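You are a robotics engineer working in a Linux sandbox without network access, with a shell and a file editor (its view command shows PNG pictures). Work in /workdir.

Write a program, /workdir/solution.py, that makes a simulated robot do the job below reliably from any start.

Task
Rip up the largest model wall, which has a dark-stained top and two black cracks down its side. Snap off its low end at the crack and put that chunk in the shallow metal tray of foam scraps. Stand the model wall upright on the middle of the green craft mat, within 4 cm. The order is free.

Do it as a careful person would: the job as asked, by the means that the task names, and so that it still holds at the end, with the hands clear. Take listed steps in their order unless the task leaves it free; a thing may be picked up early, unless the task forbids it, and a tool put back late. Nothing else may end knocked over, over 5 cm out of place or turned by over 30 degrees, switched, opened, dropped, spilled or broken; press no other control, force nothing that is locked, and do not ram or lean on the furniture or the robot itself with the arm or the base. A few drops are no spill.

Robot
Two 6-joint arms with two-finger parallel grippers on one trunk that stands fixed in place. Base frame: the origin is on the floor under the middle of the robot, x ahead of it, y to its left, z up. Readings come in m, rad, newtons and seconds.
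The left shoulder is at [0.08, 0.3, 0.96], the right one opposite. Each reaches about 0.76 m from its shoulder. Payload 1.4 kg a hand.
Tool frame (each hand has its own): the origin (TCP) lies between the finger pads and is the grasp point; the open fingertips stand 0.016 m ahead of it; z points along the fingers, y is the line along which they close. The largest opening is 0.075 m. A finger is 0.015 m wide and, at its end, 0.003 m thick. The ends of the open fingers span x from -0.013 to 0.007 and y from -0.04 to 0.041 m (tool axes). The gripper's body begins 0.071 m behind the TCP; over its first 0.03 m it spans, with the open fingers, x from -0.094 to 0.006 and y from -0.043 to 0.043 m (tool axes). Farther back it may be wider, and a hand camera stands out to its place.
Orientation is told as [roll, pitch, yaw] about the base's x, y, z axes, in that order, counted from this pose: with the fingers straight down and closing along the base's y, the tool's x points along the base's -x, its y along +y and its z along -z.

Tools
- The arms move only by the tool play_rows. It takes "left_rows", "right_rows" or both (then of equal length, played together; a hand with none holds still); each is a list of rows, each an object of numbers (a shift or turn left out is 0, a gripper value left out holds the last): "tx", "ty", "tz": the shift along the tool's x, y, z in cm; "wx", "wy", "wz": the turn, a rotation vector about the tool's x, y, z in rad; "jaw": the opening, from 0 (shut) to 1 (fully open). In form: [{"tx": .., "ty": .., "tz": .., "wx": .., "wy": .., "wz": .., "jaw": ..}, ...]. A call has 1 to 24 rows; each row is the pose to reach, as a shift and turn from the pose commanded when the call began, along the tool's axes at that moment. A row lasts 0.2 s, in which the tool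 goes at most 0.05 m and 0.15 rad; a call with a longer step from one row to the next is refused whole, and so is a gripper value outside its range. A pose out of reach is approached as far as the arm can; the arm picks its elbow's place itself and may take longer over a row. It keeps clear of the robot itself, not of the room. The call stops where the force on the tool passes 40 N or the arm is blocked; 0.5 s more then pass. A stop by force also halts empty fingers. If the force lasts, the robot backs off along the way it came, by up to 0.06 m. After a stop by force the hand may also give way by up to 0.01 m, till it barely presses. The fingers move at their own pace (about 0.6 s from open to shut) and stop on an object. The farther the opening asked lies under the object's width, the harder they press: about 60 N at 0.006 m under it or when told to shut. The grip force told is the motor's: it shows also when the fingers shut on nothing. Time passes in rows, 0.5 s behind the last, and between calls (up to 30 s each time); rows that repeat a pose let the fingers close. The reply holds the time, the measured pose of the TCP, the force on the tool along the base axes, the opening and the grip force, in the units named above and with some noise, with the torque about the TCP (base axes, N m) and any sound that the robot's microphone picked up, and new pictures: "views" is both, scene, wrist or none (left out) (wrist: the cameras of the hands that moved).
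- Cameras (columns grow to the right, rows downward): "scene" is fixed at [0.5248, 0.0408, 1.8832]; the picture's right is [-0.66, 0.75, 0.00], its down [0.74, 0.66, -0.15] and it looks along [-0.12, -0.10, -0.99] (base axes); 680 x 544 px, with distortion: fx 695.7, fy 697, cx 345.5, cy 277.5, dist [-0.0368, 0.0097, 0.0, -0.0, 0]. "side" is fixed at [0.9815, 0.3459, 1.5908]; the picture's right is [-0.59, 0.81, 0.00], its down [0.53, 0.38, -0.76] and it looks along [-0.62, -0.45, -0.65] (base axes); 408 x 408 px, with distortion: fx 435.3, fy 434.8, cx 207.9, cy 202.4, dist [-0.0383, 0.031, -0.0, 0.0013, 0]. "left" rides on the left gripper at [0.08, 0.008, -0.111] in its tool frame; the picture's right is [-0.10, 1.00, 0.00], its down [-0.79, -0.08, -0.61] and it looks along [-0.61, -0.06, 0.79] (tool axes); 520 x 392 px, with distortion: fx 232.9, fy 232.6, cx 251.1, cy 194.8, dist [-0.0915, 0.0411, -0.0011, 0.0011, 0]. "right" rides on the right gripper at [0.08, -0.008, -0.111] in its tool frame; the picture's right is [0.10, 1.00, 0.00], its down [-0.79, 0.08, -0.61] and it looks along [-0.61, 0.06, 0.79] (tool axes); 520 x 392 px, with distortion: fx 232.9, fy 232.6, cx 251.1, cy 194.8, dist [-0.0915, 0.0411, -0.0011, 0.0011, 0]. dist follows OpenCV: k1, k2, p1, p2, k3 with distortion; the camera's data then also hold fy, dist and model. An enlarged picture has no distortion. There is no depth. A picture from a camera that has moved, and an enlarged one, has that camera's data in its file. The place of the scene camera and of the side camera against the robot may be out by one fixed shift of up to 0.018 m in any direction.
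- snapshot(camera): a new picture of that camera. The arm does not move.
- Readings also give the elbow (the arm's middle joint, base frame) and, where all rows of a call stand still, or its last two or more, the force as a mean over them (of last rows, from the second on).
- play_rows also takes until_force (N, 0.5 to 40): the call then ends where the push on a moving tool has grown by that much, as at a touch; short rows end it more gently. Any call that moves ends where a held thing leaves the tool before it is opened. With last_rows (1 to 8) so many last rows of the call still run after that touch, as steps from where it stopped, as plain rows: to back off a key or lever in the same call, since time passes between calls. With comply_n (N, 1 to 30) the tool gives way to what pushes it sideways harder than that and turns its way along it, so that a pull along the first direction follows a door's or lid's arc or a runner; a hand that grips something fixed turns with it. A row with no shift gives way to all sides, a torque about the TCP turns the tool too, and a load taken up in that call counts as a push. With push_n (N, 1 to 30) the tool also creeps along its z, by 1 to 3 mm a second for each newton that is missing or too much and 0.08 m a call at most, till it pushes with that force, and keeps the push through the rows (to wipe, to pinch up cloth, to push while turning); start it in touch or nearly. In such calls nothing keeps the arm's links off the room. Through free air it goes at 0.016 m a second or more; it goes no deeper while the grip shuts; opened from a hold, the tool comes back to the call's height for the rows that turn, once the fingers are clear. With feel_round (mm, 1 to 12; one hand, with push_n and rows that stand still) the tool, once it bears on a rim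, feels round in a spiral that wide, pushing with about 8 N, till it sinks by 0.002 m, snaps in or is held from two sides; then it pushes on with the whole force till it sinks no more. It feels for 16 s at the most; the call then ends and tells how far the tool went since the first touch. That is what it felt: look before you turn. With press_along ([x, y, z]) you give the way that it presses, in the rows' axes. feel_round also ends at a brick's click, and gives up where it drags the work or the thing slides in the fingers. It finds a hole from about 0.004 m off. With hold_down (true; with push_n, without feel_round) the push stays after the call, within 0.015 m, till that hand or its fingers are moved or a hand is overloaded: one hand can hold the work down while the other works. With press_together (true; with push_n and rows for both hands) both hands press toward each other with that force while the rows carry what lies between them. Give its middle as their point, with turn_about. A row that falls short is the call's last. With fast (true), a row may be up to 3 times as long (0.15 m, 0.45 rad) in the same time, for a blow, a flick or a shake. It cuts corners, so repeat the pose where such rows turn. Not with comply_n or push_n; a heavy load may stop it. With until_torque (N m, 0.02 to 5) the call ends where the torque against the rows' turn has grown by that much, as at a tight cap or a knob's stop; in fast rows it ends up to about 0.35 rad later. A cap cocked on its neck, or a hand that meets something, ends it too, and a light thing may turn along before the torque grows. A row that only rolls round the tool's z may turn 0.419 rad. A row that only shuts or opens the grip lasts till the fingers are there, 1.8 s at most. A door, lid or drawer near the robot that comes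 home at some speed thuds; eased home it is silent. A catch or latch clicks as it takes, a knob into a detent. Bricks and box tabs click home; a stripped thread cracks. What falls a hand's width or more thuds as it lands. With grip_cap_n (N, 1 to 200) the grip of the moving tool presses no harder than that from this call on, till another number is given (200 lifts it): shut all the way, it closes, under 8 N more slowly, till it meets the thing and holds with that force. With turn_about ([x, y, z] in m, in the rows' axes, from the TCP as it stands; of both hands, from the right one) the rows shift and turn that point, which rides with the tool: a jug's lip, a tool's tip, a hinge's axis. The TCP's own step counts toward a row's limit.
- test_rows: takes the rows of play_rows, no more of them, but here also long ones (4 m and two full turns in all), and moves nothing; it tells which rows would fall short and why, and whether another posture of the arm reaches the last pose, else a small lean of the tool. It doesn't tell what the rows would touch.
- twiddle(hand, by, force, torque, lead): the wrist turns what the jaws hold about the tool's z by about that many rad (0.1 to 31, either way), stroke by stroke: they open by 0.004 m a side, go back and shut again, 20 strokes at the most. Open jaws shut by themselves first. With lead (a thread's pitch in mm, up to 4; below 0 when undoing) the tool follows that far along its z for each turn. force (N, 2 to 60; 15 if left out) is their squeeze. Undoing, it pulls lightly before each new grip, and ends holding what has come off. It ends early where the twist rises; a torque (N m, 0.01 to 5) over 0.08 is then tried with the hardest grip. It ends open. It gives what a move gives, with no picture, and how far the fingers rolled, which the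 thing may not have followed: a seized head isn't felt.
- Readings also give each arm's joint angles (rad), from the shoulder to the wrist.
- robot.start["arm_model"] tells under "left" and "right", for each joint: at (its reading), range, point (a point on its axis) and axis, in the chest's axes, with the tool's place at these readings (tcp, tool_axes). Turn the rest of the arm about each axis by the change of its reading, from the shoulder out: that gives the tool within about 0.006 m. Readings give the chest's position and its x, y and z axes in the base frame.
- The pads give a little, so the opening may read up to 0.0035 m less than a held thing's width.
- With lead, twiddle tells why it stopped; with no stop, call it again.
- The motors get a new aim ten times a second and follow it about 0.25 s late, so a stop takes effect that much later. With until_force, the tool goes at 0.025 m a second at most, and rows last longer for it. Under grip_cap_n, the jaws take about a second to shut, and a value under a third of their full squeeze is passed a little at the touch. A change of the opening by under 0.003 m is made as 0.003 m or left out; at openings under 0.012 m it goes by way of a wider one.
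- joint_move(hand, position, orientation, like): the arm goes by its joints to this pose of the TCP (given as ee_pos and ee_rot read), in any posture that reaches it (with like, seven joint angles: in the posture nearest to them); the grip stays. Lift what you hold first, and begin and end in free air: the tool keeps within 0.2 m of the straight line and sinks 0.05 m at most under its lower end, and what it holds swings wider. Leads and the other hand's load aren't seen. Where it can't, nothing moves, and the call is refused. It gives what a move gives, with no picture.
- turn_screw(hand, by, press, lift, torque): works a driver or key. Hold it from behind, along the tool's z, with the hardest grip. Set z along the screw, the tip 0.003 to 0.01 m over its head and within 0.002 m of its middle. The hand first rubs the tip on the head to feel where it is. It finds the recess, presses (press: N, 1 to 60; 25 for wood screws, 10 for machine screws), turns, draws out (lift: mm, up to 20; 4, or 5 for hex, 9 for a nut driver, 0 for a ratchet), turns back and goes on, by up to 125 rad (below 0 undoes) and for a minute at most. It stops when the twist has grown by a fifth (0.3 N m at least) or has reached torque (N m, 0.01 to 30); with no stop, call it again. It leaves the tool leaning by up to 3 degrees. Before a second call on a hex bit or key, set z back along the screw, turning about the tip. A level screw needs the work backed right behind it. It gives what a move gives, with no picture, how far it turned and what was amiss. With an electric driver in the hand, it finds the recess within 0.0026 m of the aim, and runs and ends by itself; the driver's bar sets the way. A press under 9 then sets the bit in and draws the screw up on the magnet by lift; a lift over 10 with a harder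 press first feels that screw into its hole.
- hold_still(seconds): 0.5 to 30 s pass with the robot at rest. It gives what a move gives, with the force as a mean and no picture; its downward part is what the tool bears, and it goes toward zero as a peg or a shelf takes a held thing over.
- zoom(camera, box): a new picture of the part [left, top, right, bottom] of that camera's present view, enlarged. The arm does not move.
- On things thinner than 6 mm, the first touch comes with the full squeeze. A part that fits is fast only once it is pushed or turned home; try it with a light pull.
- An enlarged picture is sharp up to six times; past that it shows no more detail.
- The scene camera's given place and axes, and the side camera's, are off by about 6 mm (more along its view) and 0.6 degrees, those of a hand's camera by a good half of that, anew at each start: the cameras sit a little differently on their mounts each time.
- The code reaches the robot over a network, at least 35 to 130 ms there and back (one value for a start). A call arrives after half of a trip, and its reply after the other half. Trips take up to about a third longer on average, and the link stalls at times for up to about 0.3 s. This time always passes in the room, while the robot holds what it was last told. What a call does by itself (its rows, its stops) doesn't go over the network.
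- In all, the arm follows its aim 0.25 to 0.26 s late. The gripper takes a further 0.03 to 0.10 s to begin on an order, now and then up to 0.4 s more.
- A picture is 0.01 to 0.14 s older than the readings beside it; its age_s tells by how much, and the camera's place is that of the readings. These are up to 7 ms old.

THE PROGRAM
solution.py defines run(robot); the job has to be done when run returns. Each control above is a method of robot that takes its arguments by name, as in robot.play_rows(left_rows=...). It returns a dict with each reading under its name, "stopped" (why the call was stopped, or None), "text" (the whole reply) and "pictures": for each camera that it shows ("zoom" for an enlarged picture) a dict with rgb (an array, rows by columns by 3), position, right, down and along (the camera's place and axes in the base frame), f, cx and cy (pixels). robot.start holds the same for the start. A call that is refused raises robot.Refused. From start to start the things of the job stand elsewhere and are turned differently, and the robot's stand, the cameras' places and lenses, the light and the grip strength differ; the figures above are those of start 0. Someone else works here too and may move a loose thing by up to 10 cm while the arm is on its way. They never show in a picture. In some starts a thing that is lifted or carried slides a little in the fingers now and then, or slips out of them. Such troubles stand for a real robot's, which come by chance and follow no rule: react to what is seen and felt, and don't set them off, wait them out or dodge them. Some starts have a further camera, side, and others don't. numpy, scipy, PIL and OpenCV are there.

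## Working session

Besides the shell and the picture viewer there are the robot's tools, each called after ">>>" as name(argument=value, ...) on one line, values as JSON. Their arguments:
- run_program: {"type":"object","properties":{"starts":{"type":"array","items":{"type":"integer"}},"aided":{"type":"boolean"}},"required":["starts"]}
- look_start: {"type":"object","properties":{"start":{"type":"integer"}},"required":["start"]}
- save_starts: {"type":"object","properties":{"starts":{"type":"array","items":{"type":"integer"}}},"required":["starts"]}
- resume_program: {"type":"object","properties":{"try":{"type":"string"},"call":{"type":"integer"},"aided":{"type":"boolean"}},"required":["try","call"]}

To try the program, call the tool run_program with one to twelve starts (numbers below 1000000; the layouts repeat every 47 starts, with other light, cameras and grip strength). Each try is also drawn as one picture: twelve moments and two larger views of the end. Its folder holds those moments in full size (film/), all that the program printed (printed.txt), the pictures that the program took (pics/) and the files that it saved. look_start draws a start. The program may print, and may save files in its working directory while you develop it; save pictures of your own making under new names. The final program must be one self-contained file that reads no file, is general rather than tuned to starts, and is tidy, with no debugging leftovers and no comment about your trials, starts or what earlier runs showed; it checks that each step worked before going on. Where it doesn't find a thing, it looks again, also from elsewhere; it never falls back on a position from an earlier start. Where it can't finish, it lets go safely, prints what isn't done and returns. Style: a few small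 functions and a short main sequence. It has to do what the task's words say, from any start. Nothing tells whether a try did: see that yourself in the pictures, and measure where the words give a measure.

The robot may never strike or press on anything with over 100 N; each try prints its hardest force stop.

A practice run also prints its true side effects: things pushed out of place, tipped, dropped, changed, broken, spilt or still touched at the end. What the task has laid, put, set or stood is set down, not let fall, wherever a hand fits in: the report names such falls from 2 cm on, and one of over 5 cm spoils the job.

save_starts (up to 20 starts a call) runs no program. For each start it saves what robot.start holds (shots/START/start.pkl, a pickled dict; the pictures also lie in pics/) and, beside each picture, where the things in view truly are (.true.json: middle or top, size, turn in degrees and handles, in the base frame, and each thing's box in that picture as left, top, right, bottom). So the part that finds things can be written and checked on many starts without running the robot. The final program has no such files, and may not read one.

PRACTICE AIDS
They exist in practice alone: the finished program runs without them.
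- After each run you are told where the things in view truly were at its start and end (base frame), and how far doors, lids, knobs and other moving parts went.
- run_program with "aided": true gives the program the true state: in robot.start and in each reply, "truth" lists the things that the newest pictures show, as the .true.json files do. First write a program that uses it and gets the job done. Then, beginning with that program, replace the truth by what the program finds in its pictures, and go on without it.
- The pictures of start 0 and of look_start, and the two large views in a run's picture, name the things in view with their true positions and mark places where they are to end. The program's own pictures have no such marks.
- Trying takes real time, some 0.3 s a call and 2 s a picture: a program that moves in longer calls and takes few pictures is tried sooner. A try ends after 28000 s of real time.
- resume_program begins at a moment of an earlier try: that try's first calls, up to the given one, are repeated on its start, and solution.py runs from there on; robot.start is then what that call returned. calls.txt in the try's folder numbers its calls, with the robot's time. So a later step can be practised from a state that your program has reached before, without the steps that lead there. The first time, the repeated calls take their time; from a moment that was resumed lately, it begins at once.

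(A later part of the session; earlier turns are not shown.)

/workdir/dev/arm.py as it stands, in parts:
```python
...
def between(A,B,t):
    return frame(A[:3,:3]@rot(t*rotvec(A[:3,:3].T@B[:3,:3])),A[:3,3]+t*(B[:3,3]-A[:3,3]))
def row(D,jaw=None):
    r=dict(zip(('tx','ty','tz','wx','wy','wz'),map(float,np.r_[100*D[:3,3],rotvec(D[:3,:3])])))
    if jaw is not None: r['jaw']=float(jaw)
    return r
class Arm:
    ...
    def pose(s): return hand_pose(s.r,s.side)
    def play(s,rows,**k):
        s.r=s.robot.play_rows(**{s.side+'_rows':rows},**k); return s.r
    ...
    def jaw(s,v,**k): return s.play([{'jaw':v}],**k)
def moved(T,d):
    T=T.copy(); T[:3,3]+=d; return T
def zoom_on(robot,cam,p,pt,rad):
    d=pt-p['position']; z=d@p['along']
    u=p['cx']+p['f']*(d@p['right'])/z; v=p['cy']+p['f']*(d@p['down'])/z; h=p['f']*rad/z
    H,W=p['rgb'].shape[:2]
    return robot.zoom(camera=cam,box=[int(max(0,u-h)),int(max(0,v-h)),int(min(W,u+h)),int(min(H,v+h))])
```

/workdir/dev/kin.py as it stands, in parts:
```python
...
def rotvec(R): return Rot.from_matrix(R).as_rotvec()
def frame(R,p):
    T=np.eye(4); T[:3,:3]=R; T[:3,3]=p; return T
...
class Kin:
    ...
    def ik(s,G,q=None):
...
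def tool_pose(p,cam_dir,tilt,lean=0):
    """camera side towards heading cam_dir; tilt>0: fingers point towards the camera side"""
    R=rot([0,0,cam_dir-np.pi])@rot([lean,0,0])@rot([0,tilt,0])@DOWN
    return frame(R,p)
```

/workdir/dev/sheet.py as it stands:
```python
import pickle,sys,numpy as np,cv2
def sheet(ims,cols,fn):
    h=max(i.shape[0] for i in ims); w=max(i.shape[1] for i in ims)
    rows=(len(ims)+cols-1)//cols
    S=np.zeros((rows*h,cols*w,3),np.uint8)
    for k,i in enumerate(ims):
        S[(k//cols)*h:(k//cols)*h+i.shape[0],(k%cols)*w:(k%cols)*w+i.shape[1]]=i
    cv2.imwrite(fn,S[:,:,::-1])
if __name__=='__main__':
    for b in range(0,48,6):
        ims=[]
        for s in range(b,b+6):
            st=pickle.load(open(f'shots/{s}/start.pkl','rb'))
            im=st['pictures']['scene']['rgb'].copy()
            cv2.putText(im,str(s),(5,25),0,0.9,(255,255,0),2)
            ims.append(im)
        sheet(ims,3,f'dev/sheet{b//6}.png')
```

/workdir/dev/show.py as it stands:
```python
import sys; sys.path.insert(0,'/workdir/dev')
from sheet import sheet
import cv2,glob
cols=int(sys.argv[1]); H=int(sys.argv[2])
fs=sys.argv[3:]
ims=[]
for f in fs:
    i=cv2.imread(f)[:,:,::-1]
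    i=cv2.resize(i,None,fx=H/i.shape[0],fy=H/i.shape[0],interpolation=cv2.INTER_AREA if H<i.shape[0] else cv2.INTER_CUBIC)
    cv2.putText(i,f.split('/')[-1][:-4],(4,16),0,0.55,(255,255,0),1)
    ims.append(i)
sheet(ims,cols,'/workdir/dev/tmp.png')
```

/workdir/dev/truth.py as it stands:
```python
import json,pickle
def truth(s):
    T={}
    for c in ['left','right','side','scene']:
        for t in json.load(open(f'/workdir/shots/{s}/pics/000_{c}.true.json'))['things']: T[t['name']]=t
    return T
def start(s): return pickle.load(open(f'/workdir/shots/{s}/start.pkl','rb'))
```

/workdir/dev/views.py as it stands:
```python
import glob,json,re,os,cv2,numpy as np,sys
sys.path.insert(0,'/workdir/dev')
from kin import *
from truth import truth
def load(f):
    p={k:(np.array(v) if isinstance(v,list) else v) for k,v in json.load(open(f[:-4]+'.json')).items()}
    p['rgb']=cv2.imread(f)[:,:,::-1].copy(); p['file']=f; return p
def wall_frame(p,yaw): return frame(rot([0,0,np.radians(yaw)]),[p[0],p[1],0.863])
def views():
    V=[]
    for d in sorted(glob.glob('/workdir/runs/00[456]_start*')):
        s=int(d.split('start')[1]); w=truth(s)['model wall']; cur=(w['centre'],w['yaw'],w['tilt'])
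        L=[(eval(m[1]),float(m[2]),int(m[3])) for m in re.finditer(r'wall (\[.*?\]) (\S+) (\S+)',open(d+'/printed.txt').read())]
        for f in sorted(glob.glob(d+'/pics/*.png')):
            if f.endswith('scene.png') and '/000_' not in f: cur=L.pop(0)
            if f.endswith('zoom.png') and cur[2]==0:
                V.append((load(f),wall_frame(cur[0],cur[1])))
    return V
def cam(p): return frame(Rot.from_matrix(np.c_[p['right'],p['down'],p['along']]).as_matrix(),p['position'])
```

View /workdir/dev/tmp.png

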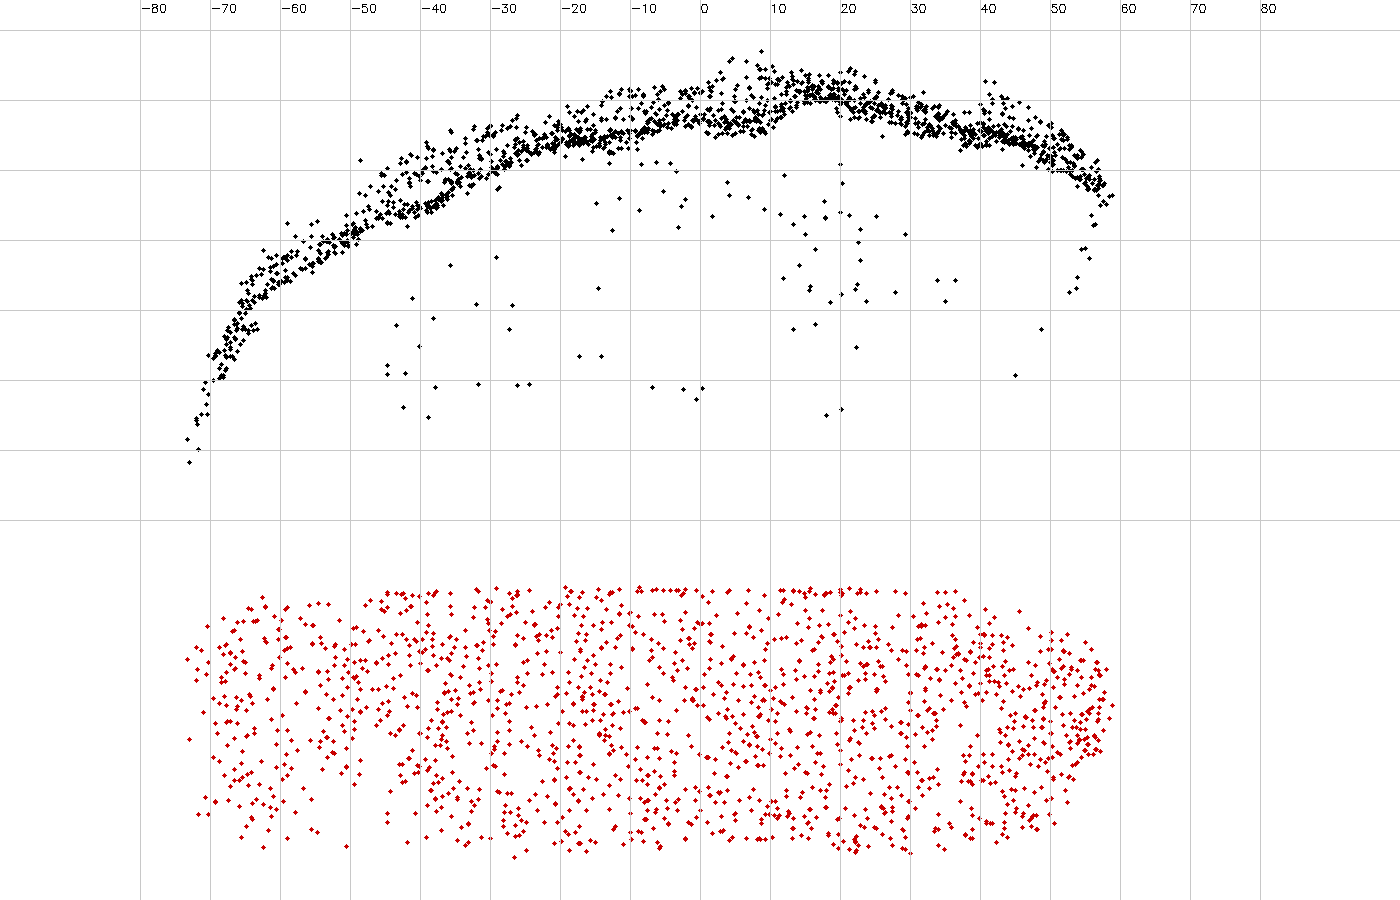

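```bash
cd /workdir/dev; cat > sides.py <<'E'
from views import *
import pickle
V=views(); C,cnt,P=pickle.load(open('sfm.pkl','rb'))
def samp(p,T,X):
    x=X@T[:3,:3].T+T[:3,3]; uv=(x[...,:2]/x[...,2:]*p['f']+[p['cx'],p['cy']]).astype(np.float32)
    return cv2.remap(p['rgb'],uv[...,0],uv[...,1],cv2.INTER_CUBIC).astype(np.float32)
xs=np.arange(-85,75,0.2)/1e3; zs=np.arange(75,-8,-0.2)/1e3
out=[]
for sgn,y in ((1,0.0185),(-1,-0.0185)):
    X=np.stack(np.broadcast_arrays(xs[None,:],y,zs[:,None]),-1)
    sc=[]
    for (p,W),T in zip(V,C):
        o=np.linalg.inv(T)[:3,3]-[0,0,0.03]; sc.append(sgn*o[1]/np.linalg.norm(o))
    idx=np.argsort(sc)[::-1][:6]; print(idx,np.array(sc)[idx].round(2))
    ims=[samp(V[i][0],C[i],X) for i in idx]; ims=[i/i[150:350,200:600].mean()*100 for i in ims]
    for im in (ims[0],np.mean(ims,0)):
        im=np.clip(im,0,255).astype(np.uint8).copy()
        for x in range(-80,80,10): cv2.line(im,((x+85)*5,0),((x+85)*5,8),(255,255,0)); cv2.putText(im,str(x),((x+85)*5,20),0,0.4,(255,255,0))
        for z in range(0,80,10): cv2.line(im,(0,(75-z)*5),(10,(75-z)*5),(255,255,0))
        out.append(im)
from sheet import sheet
sheet(out,2,'tmp.png')
E
python3 sides.py
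```

```text
[25  5 27 19 30 16] [0.77 0.75 0.72 0.64 0.61 0.56]
[ 9 33 10  0 32 38] [0.66 0.63 0.43 0.43 0.42 0.41]
```

View /workdir/dev/tmp.png

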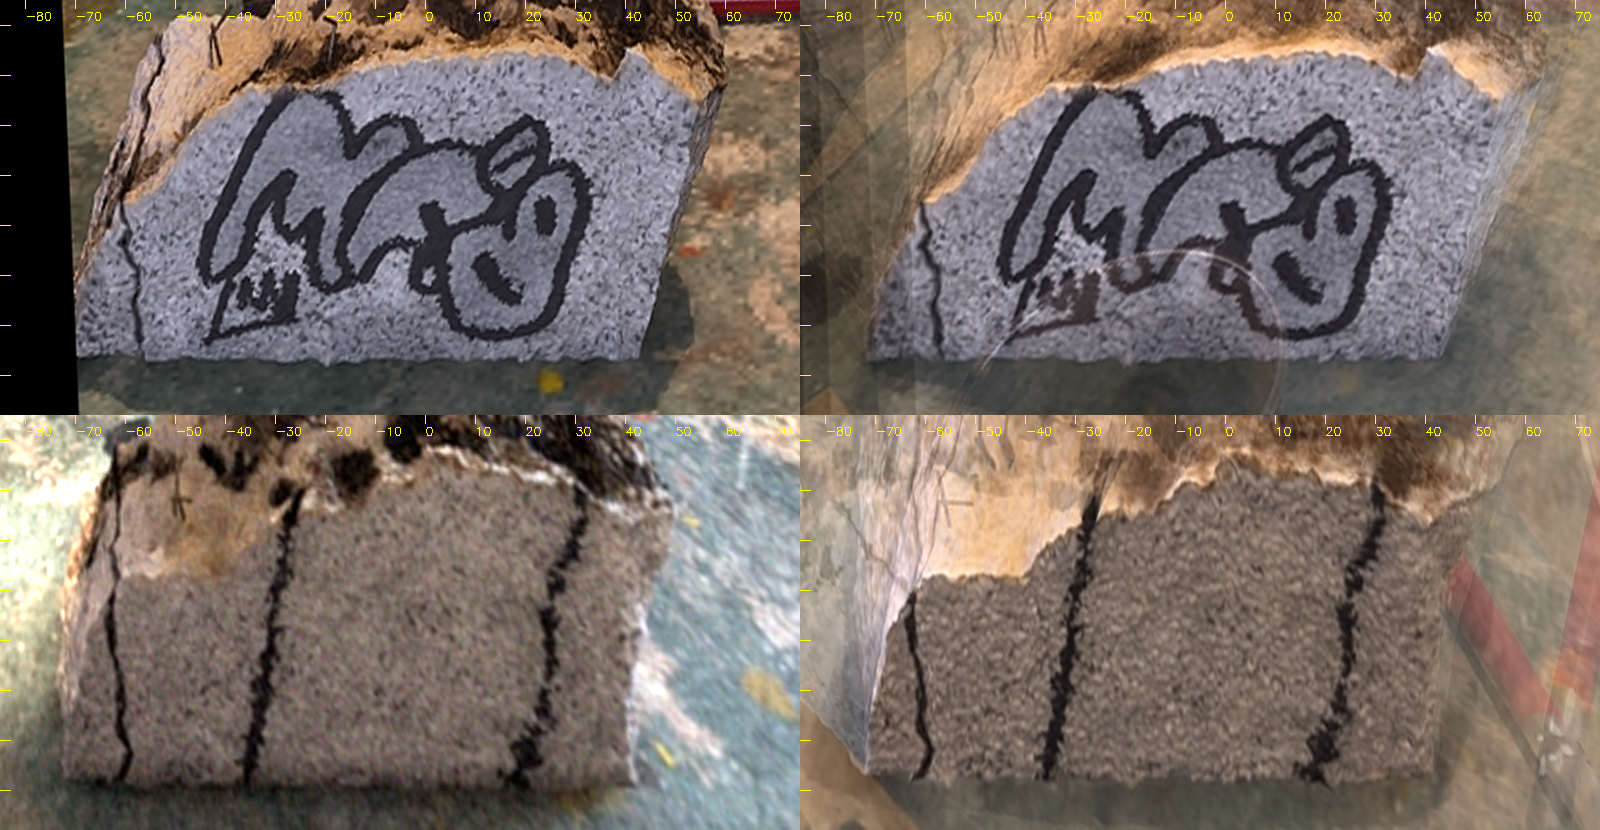

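```bash
cd /workdir; cat > dev/exp2.py <<'E'
class Arm2(Arm):
    def __init__(s,robot,side):
        super().__init__(robot,side); s.cmd=s.pose
    def go(s,G,step=0.03,turn=0.12,jaw=None,hold=0,**k):
        A=s.cmd; D=np.linalg.inv(A)@G
        n=max(1,int(np.ceil(max(np.linalg.norm(D[:3,3])/step,np.linalg.norm(rotvec(D[:3,:3]))/turn))))
        P=[between(A,G,j/n) for j in range(1,n+1)]+[G]*hold
        for i in range(0,len(P),24):
            s.play([row(np.linalg.inv(s.cmd)@p,jaw) for p in P[i:i+24]],**k); s.cmd=P[i:i+24][-1]
        return s.r
    def rep(s,tag):
        qm=np.array(s.r[s.side+'_joint angles'])[[0,1,3,4,5,6]]
        a=s.kin.ik(s.pose,qm)[0]; b=s.kin.ik(s.cmd,qm)[0]
        print(tag,'pos',((s.pose[:3,3]-s.cmd[:3,3])*1e3).round(1),'q',((a-b)*1e3).round(0),'F',s.r[s.side+'_force'],'t',s.r['time_s'])
def run(robot):
    L,R=Arm2(robot,'left'),Arm2(robot,'right')
    for a in (L,R):
        G=a.cmd.copy(); G[2,3]=1.0; a.go(G)
    L.go(tool_pose([0.45,0.0,0.97],np.pi,-0.5)); L.rep('L')
    r=R.go(tool_pose([0.45,-0.15,1.0],np.radians(270),np.radians(-45)),views='wrist'); R.rep('R')
    zoom_on(robot,'right',r['pictures']['right'],L.pose[:3,3]+[-0.03,0,0.04],0.15)
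    zoom_on(robot,'right',r['pictures']['right'],L.pose[:3,3]+[0,0,0.02],0.07)
    L.jaw(0); zoom_on(robot,'right',r['pictures']['right'],L.pose[:3,3]+[0,0,0.02],0.07); L.jaw(1)
    R.go(tool_pose([0.35,-0.3,1.03],np.radians(180),np.radians(-30)))
    G=tool_pose([0.48,-0.06,0.97],np.radians(95),np.radians(-45))
    L.go(G); L.rep('arrive')
    L.go(G,hold=5); L.rep('wait')
    for ax in range(3):
        for d in (0.03,0,-0.002,-0.004,-0.006,-0.008,-0.012,-0.016,-0.03,0):
            v=np.zeros(3); v[ax]=d
            L.go(moved(G,v),step=0.01); L.rep(f'{ax} {d}')
    robot.hold_still(seconds=3); L.go(G); L.rep('later')
E
cat dev/kin.py dev/arm.py dev/exp2.py > solution.py
```

```text
(no output)
```

>>> run_program(starts=[17])

```text
start 17: the program ran to its end; ended at 56 s after 44 calls; force stops 0; side effects: none; picture: runs/007_start17/film.png
truly, at the start (base frame, m): cracked wall end middle [0.619, -0.153, 0.88], turned 10.0 degrees; scrap tray middle [0.593, 0.141, 0.871], turned 16.0 degrees; model wall middle [0.682, -0.142, 0.895], turned 10.0 degrees; middle of the craft mat top [0.662, -0.254, 0.863], turned 90.0 degrees; red paint brush middle [0.459, -0.232, 0.867], turned 91.0 degrees; black paint bottle middle [0.5, 0.25, 0.909], turned 65.0 degrees; white paint bottle middle [0.508, 0.308, 0.909], turned 77.0 degrees; grey paint bottle middle [0.5, 0.366, 0.909], turned 89.0 degrees; lid middle [0.5, 0.25, 0.953], turned 65.0 degrees; lid middle [0.508, 0.308, 0.953], turned 77.0 degrees; lid middle [0.5, 0.366, 0.953], turned 89.0 degrees; dryer heat switch middle [0.581, -0.424, 0.902], slid to 0.01 (shut 0.0, open 0.02); umber paint bottle middle [0.508, 0.424, 0.909], turned 101.0 degrees; lid middle [0.508, 0.424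, 0.953], turned 101.0 degrees; dryer speed switch middle [0.587, -0.476, 0.91], slid to 0.0 (shut 0.0, open 0.02); ochre paint bottle middle [0.5, 0.482, 0.909], turned 113.0 degrees
truly, at the end (base frame, m): cracked wall end middle [0.619, -0.153, 0.88], turned 10.0 degrees; scrap tray middle [0.593, 0.141, 0.871], turned 16.0 degrees; model wall middle [0.682, -0.142, 0.895], turned 10.0 degrees; middle of the craft mat top [0.662, -0.254, 0.863], turned 90.0 degrees; long palette middle [0.543, -0.016, 0.864], turned 90.0 degrees; square palette middle [0.598, -0.088, 0.864], turned 90.0 degrees; red paint brush middle [0.459, -0.232, 0.867], turned 91.0 degrees; rinse tin middle [0.678, -0.035, 0.901], turned 90.0 degrees; foam offcut middle [0.569, 0.114, 0.869], turned -74.0 degrees; foam offcut middle [0.556, 0.141, 0.869], turned -74.0 degrees; foam offcut middle [0.634, 0.142, 0.869], turned -74.0 degrees; craft mat middle [0.662, -0.254, 0.861], turned 90.0 degrees; dryer heat switch middle [0.581, -0.424, 0.902], slid to 0.01 (shut 0.0, open 0.02); lid middle [0.5, 0.25, 0.953], turned 65.0 degrees; black paint bottle middle [0.5, 0.25, 0.909], turned 65.0 degrees; dryer speed switch middle [0.587, -0.476, 0.91], slid to 0.0 (shut 0.0, open 0.02)
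truly, parts that move: dryer heat switch slides from 0 (shut) to 20 (open) mm: 10 at the start, 10 to 10 on the way, 10 at the end; dryer speed switch slides from 0 (shut) to 20 (open) mm: 0 at the start, 0 to 0 on the way, 0 at the end
 -0.002 pos [ 1.2  1.8 -7.4] q [-5. 18. -6.  8. -7. -7.] F [8.7, -4.9, 2.5] t 24.6
0 -0.004 pos [ 0.8  1.4 -6.2] q [ -4.  17. -10.  11.  -6.  -6.] F [7.3, -2.7, 2.0] t 25.4
0 -0.006 pos [ 0.8  2.1 -7.4] q [-6. 17. -5.  9. -8. -8.] F [10.4, -5.2, 2.5] t 26.2
0 -0.008 pos [ 1.1  1.4 -7.3] q [ -5.  20. -11.  11.  -8.  -7.] F [8.7, -4.5, 1.6] t 27.1
0 -0.012 pos [ 0.5  0.6 -6.5] q [-3. 15. -3.  4. -6. -4.] F [9.0, -3.3, 2.5] t 28.0
0 -0.016 pos [ 1.   1.  -6.7] q [ -5.  19. -10.   9.  -8.  -7.] F [8.0, -3.6, 2.2] t 28.8
0 -0.03 pos [ 0.5  0.7 -4.7] q [ -4.  17. -15.  15.  -8.  -5.] F [5.4, -2.7, 1.4] t 29.9
0 0 pos [-1.1 -0.2  3.7] q [  2. -14.  13.  -9.   5.   5.] F [-7.8, 3.6, -2.6] t 31.3
1 0.03 pos [-1.2 -0.5 -5.8] q [ 3. 11. -2.  5.  6.  4.] F [7.4, -4.2, 2.2] t 32.6
1 0 pos [0.1 0.8 3.5] q [ -3. -13.  14. -10.  -7.  -4.] F [-7.4, 4.6, -2.6] t 34.0
1 -0.002 pos [0.3 1.4 5.1] q [ -4. -14.   8.  -5.  -7.  -6.] F [-6.3, 3.9, -2.6] t 34.8
1 -0.004 pos [1.1 1.4 4.7] q [ -5. -12.   8.  -7.  -9.  -6.] F [-2.0, 2.5, -1.2] t 35.7
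1 -0.006 pos [0.3 1.6 5.1] q [ -4. -14.  10.  -5.  -7.  -6.] F [-6.0, 3.5, -2.5] t 36.6
1 -0.008 pos [-0.2  2.   4.7] q [ -5. -18.  17.  -8.  -8.  -6.] F [-4.5, 3.3, -2.0] t 37.4
1 -0.012 pos [0.5 1.3 5. ] q [ -4. -11.   5.  -2.  -8.  -6.] F [-1.8, 1.5, -0.4] t 38.2
1 -0.016 pos [1.  1.3 5.2] q [ -5. -12.   6.  -5.  -9.  -7.] F [-8.4, 5.5, -3.3] t 39.1
1 -0.03 pos [1.2 1.6 5. ] q [ -5. -17.  18. -13.  -6.  -7.] F [-7.8, 4.9, -4.0] t 40.2
1 0 pos [ 0.2  0.2 -6.6] q [  1.  17. -11.   9.   6.   5.] F [7.3, -4.6, 1.9] t 41.4
2 0.03 pos [-0.1  0.   3.8] q [  1. -10.   5.  -5.   4.   3.] F [-9.1, 5.4, -3.3] t 42.9
2 0 pos [-0.2  0.4 -7.2] q [ 1. 16. -6.  7.  5.  3.] F [9.1, -5.1, 2.0] t 44.1
2 -0.002 pos [-0.7  0.7 -7.6] q [ 1. 15. -3.  7.  5.  4.] F [5.6, -3.3, 2.1] t 45.0
2 -0.004 pos [-0.3  0.5 -6.9] q [ 1. 14. -4.  6.  6.  5.] F [6.4, -2.8, 1.6] t 45.9
2 -0.006 pos [-1.   0.  -7.3] q [ 3. 15. -4.  7.  6.  5.] F [6.2, -3.4, 2.1] t 46.7
2 -0.008 pos [ 0.   0.  -5.7] q [  2.  18. -15.  13.   6.   4.] F [5.1, -3.1, 1.2] t 47.5
2 -0.012 pos [-0.6  0.6 -7.6] q [ 1. 16. -6.  8.  5.  4.] F [6.4, -4.5, 0.8] t 48.4
2 -0.016 pos [-0.3  0.7 -6.5] q [  1.  17. -11.  13.   5.   3.] F [5.6, -3.8, 0.9] t 49.2
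2 -0.03 pos [-1.   0.4 -6.4] q [ 2. 15. -8. 11.  6.  4.] F [6.1, -3.6, 1.0] t 50.3
2 0 pos [-0.1  0.4 -2.5] q [ 1. -2. 13. -9.  4.  2.] F [-4.5, 2.8, -2.8] t 51.7
later pos [-0.1  0.4 -2.4] q [  1.  -5.  16. -13.   6.   4.] F [-3.0, 0.9, -1.8] t 56.2
```

```bash
cd /workdir; head -8 runs/007_start17/printed.txt; python3 dev/show.py 3 520 $(ls runs/007_start17/pics/*zoom.png)
```

```text
L pos [-0.1  1.   4.1] q [ -3. -11.   3.  -0.  -6.  -4.] F [-5.9, 6.5, -3.0] t 5.9
R pos [-0.8 -2.9  0.2] q [-5. -9. 11. -5.  6.  4.] F [-7.1, 0.1, -2.4] t 9.6
arrive pos [ 0.2 -1.   5.5] q [  2. -14.   8. -12.   4.   4.] F [0.8, -1.7, 1.2] t 19.1
wait pos [ 0.3 -1.   5.3] q [  2. -14.   9. -13.   4.   2.] F [-3.7, 1.8, 0.0] t 21.0
0 0.03 pos [ 0.2 -0.5  3.5] q [ 2. -6. -1. -2.  5. -0.] F [-9.5, 5.0, -3.1] t 22.4
0 0 pos [ 1.6  1.3 -1.8] q [-5.  7. -6.  4. -7. -6.] F [7.8, -4.2, 2.8] t 23.7
0 -0.002 pos [ 1.2  1.8 -7.4] q [-5. 18. -6.  8. -7. -7.] F [8.7, -4.9, 2.5] t 24.6
0 -0.004 pos [ 0.8  1.4 -6.2] q [ -4.  17. -10.  11.  -6.  -6.] F [7.3, -2.7, 2.0] t 25.4
```

View /workdir/dev/tmp.png

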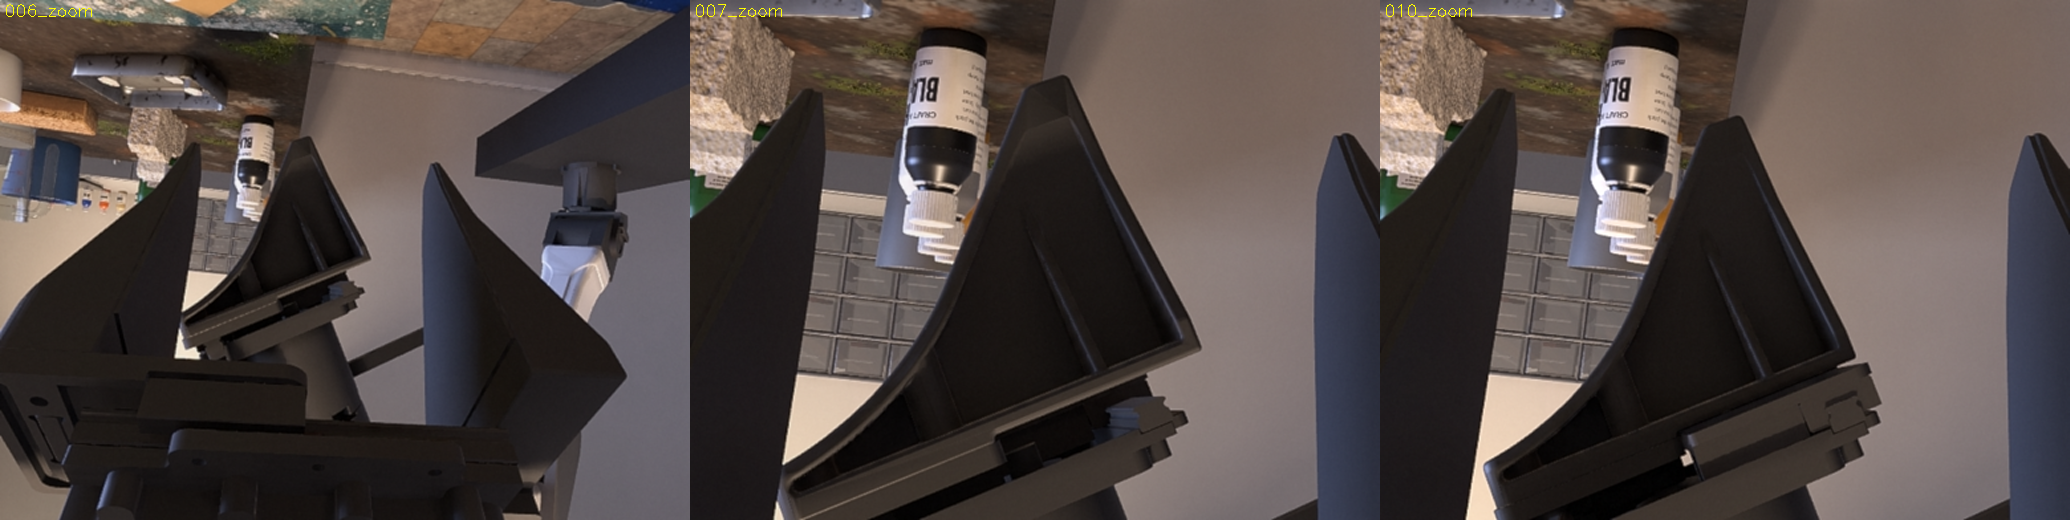

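```bash
cd /workdir/dev; cat > finger.py <<'E'
from views import *
p=load('/workdir/runs/007_start17/pics/010_zoom.png')
T=np.linalg.inv(cam(p))@tool_pose([0.45,0.001,0.974],np.pi,-0.5)
xs=np.arange(-110,30,0.2)/1e3; zs=np.arange(-90,40,0.2)/1e3
X=np.stack(np.broadcast_arrays(xs[None,:],-0.003,zs[:,None]),-1)
x=X@T[:3,:3].T+T[:3,3]; uv=(x[...,:2]/x[...,2:]*p['f']+[p['cx'],p['cy']]).astype(np.float32)
im=cv2.remap(p['rgb'],uv[...,0],uv[...,1],cv2.INTER_CUBIC); im=(np.sqrt(im/255)*255).astype(np.uint8)
for x in range(-100,30,10): cv2.line(im,((x+110)*5,0),((x+110)*5,700),(255,255,0)); cv2.putText(im,str(x),((x+110)*5,20),0,0.4,(255,255,0))
for z in range(-80,40,10): cv2.line(im,(0,(z+90)*5),(800,(z+90)*5),(255,255,0)); cv2.putText(im,str(z),(0,(z+90)*5),0,0.4,(255,255,0))
cv2.imwrite('tmp.png',im[:,:,::-1])
E
python3 finger.py
```

```text
(no output)
```

View /workdir/dev/tmp.png

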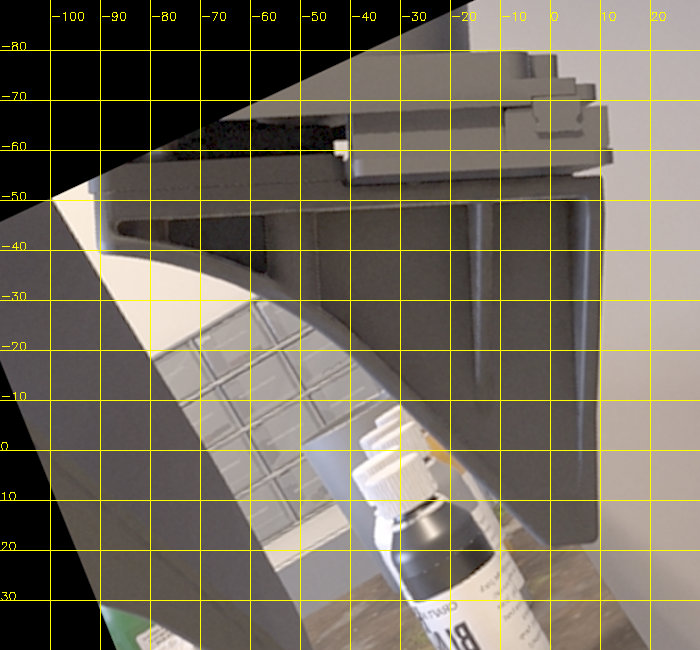

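```bash
cd /workdir/dev; cat > skin.py <<'E'
from views import *
import pickle
from scipy.ndimage import gaussian_filter,gaussian_filter1d,map_coordinates
from scipy.spatial import cKDTree
V=views(); C,cnt,P=pickle.load(open('sfm.pkl','rb'))
OFF=np.array([-0.002,0.0003,0.0025]); C=[T@frame(np.eye(3),OFF) for T in C]; P=(P-OFF)*1e3
pickle.dump((V,C),open('reg.pkl','wb'))
PROFILE=np.array([(-71,0),(-68,16),(-62,30),(-41,44),(-22,52),(16,58),(46,53),(59,45),(53,26),(46,0)],float)
def base(s):
    L=np.r_[0,np.cumsum(np.linalg.norm(np.diff(PROFILE,axis=0),axis=1))]
    fine=np.arange(-20,L[-1]+20,0.5)
    from scipy.interpolate import interp1d
    q=gaussian_filter1d(interp1d(L,PROFILE,axis=0,fill_value='extrapolate')(fine),8,axis=0)
    t=np.gradient(q,axis=0); t/=np.linalg.norm(t,axis=1)[:,None]
    return interp1d(fine,q,axis=0)(s),interp1d(fine,np.c_[-t[:,1],t[:,0]],axis=0)(s),L[-1]
step=0.4
L=base([0])[2]; print(L)
s=np.arange(0,L,step); y=np.arange(-20,20.01,step)
q,n,_=base(s)
B=np.stack(np.broadcast_arrays(q[None,:,0],y[:,None],q[None,:,1]),-1); N=np.stack(np.broadcast_arrays(n[None,:,0],0*y[:,None],n[None,:,1]),-1)
G=[np.log(cv2.cvtColor(p['rgb'],cv2.COLOR_RGB2GRAY).astype(np.float32)+8) for p,W in V]
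def samp(i,X,im=None):
    p=V[i][0]; T=C[i]; x=X*1e-3@T[:3,:3].T+T[:3,3]; uv=(x[...,:2]/x[...,2:]*p['f']+[p['cx'],p['cy']]).astype(np.float32)
    return cv2.remap(G[i] if im is None else im,uv[...,0],uv[...,1],cv2.INTER_LINEAR,borderValue=np.nan)
Wt=[]
for T in C:
    o=np.linalg.inv(T)[:3,3]*1e3-B; o/=np.linalg.norm(o,axis=-1,keepdims=True); Wt.append(np.clip((o*N).sum(-1)-0.3,0,1).astype(np.float32))
ds=np.arange(-7,7.1,0.5); S=[]
bl=lambda a,k: cv2.GaussianBlur(a,(0,0),k)
for d in ds:
    num=0;den=0;sq=0
    for i in range(len(V)):
        a=samp(i,B+d*N); w=Wt[i]*np.isfinite(a); a=np.nan_to_num(a,nan=4)
        a=bl(a,1)-bl(a,5); a/=np.sqrt(bl(a*a,6))+0.02
        num=num+w*a; sq=sq+w*w*a*a; den=den+w
    S.append(bl((num**2-sq)/(den**2+1e-3),3))
S=np.array(S); S2=np.exp(S*14); S2/=S2.sum(0); conf=S.max(0)
D=(S2*ds[:,None,None]).sum(0); D=ds[S.argmax(0)]
cw=np.clip(conf-0.15,0.003,1)**2; cw[np.abs(y)>17]*=0.05
D=gaussian_filter(D*cw,5)/gaussian_filter(cw,5)
X=B+D[...,None]*N
num=0;den=0;col=0
for i in range(len(V)):
    a=samp(i,X); w=Wt[i]**2*np.isfinite(a); a=np.nan_to_num(a,nan=4)
    num=num+w*(a-(w*a).sum()/w.sum()); den=den+w
    col=col+w[...,None]*np.nan_to_num(samp(i,X,V[i][0]['rgb'].astype(np.float32)))
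tex=num/(den+1e-6); col=col/(den[...,None]+1e-6)
pickle.dump((s,y,D,tex,X),open('skin.pkl','wb'))
g=lambda a,lo,hi: np.repeat(np.clip((a-lo)/(hi-lo)*255,0,255).astype(np.uint8)[...,None],3,-1)
cv2.imwrite('tmp.png',cv2.resize(np.vstack([col[...,::-1].astype(np.uint8),g(tex,-1.5,1),g(D,-6,6),g(conf,0,1)]),None,fx=2.5,fy=2.5,interpolation=cv2.INTER_CUBIC))
E
time python3 skin.py
```

```text
208.36435504231508
real	0m9.033s
user	0m7.072s
sys	0m2.066s
```

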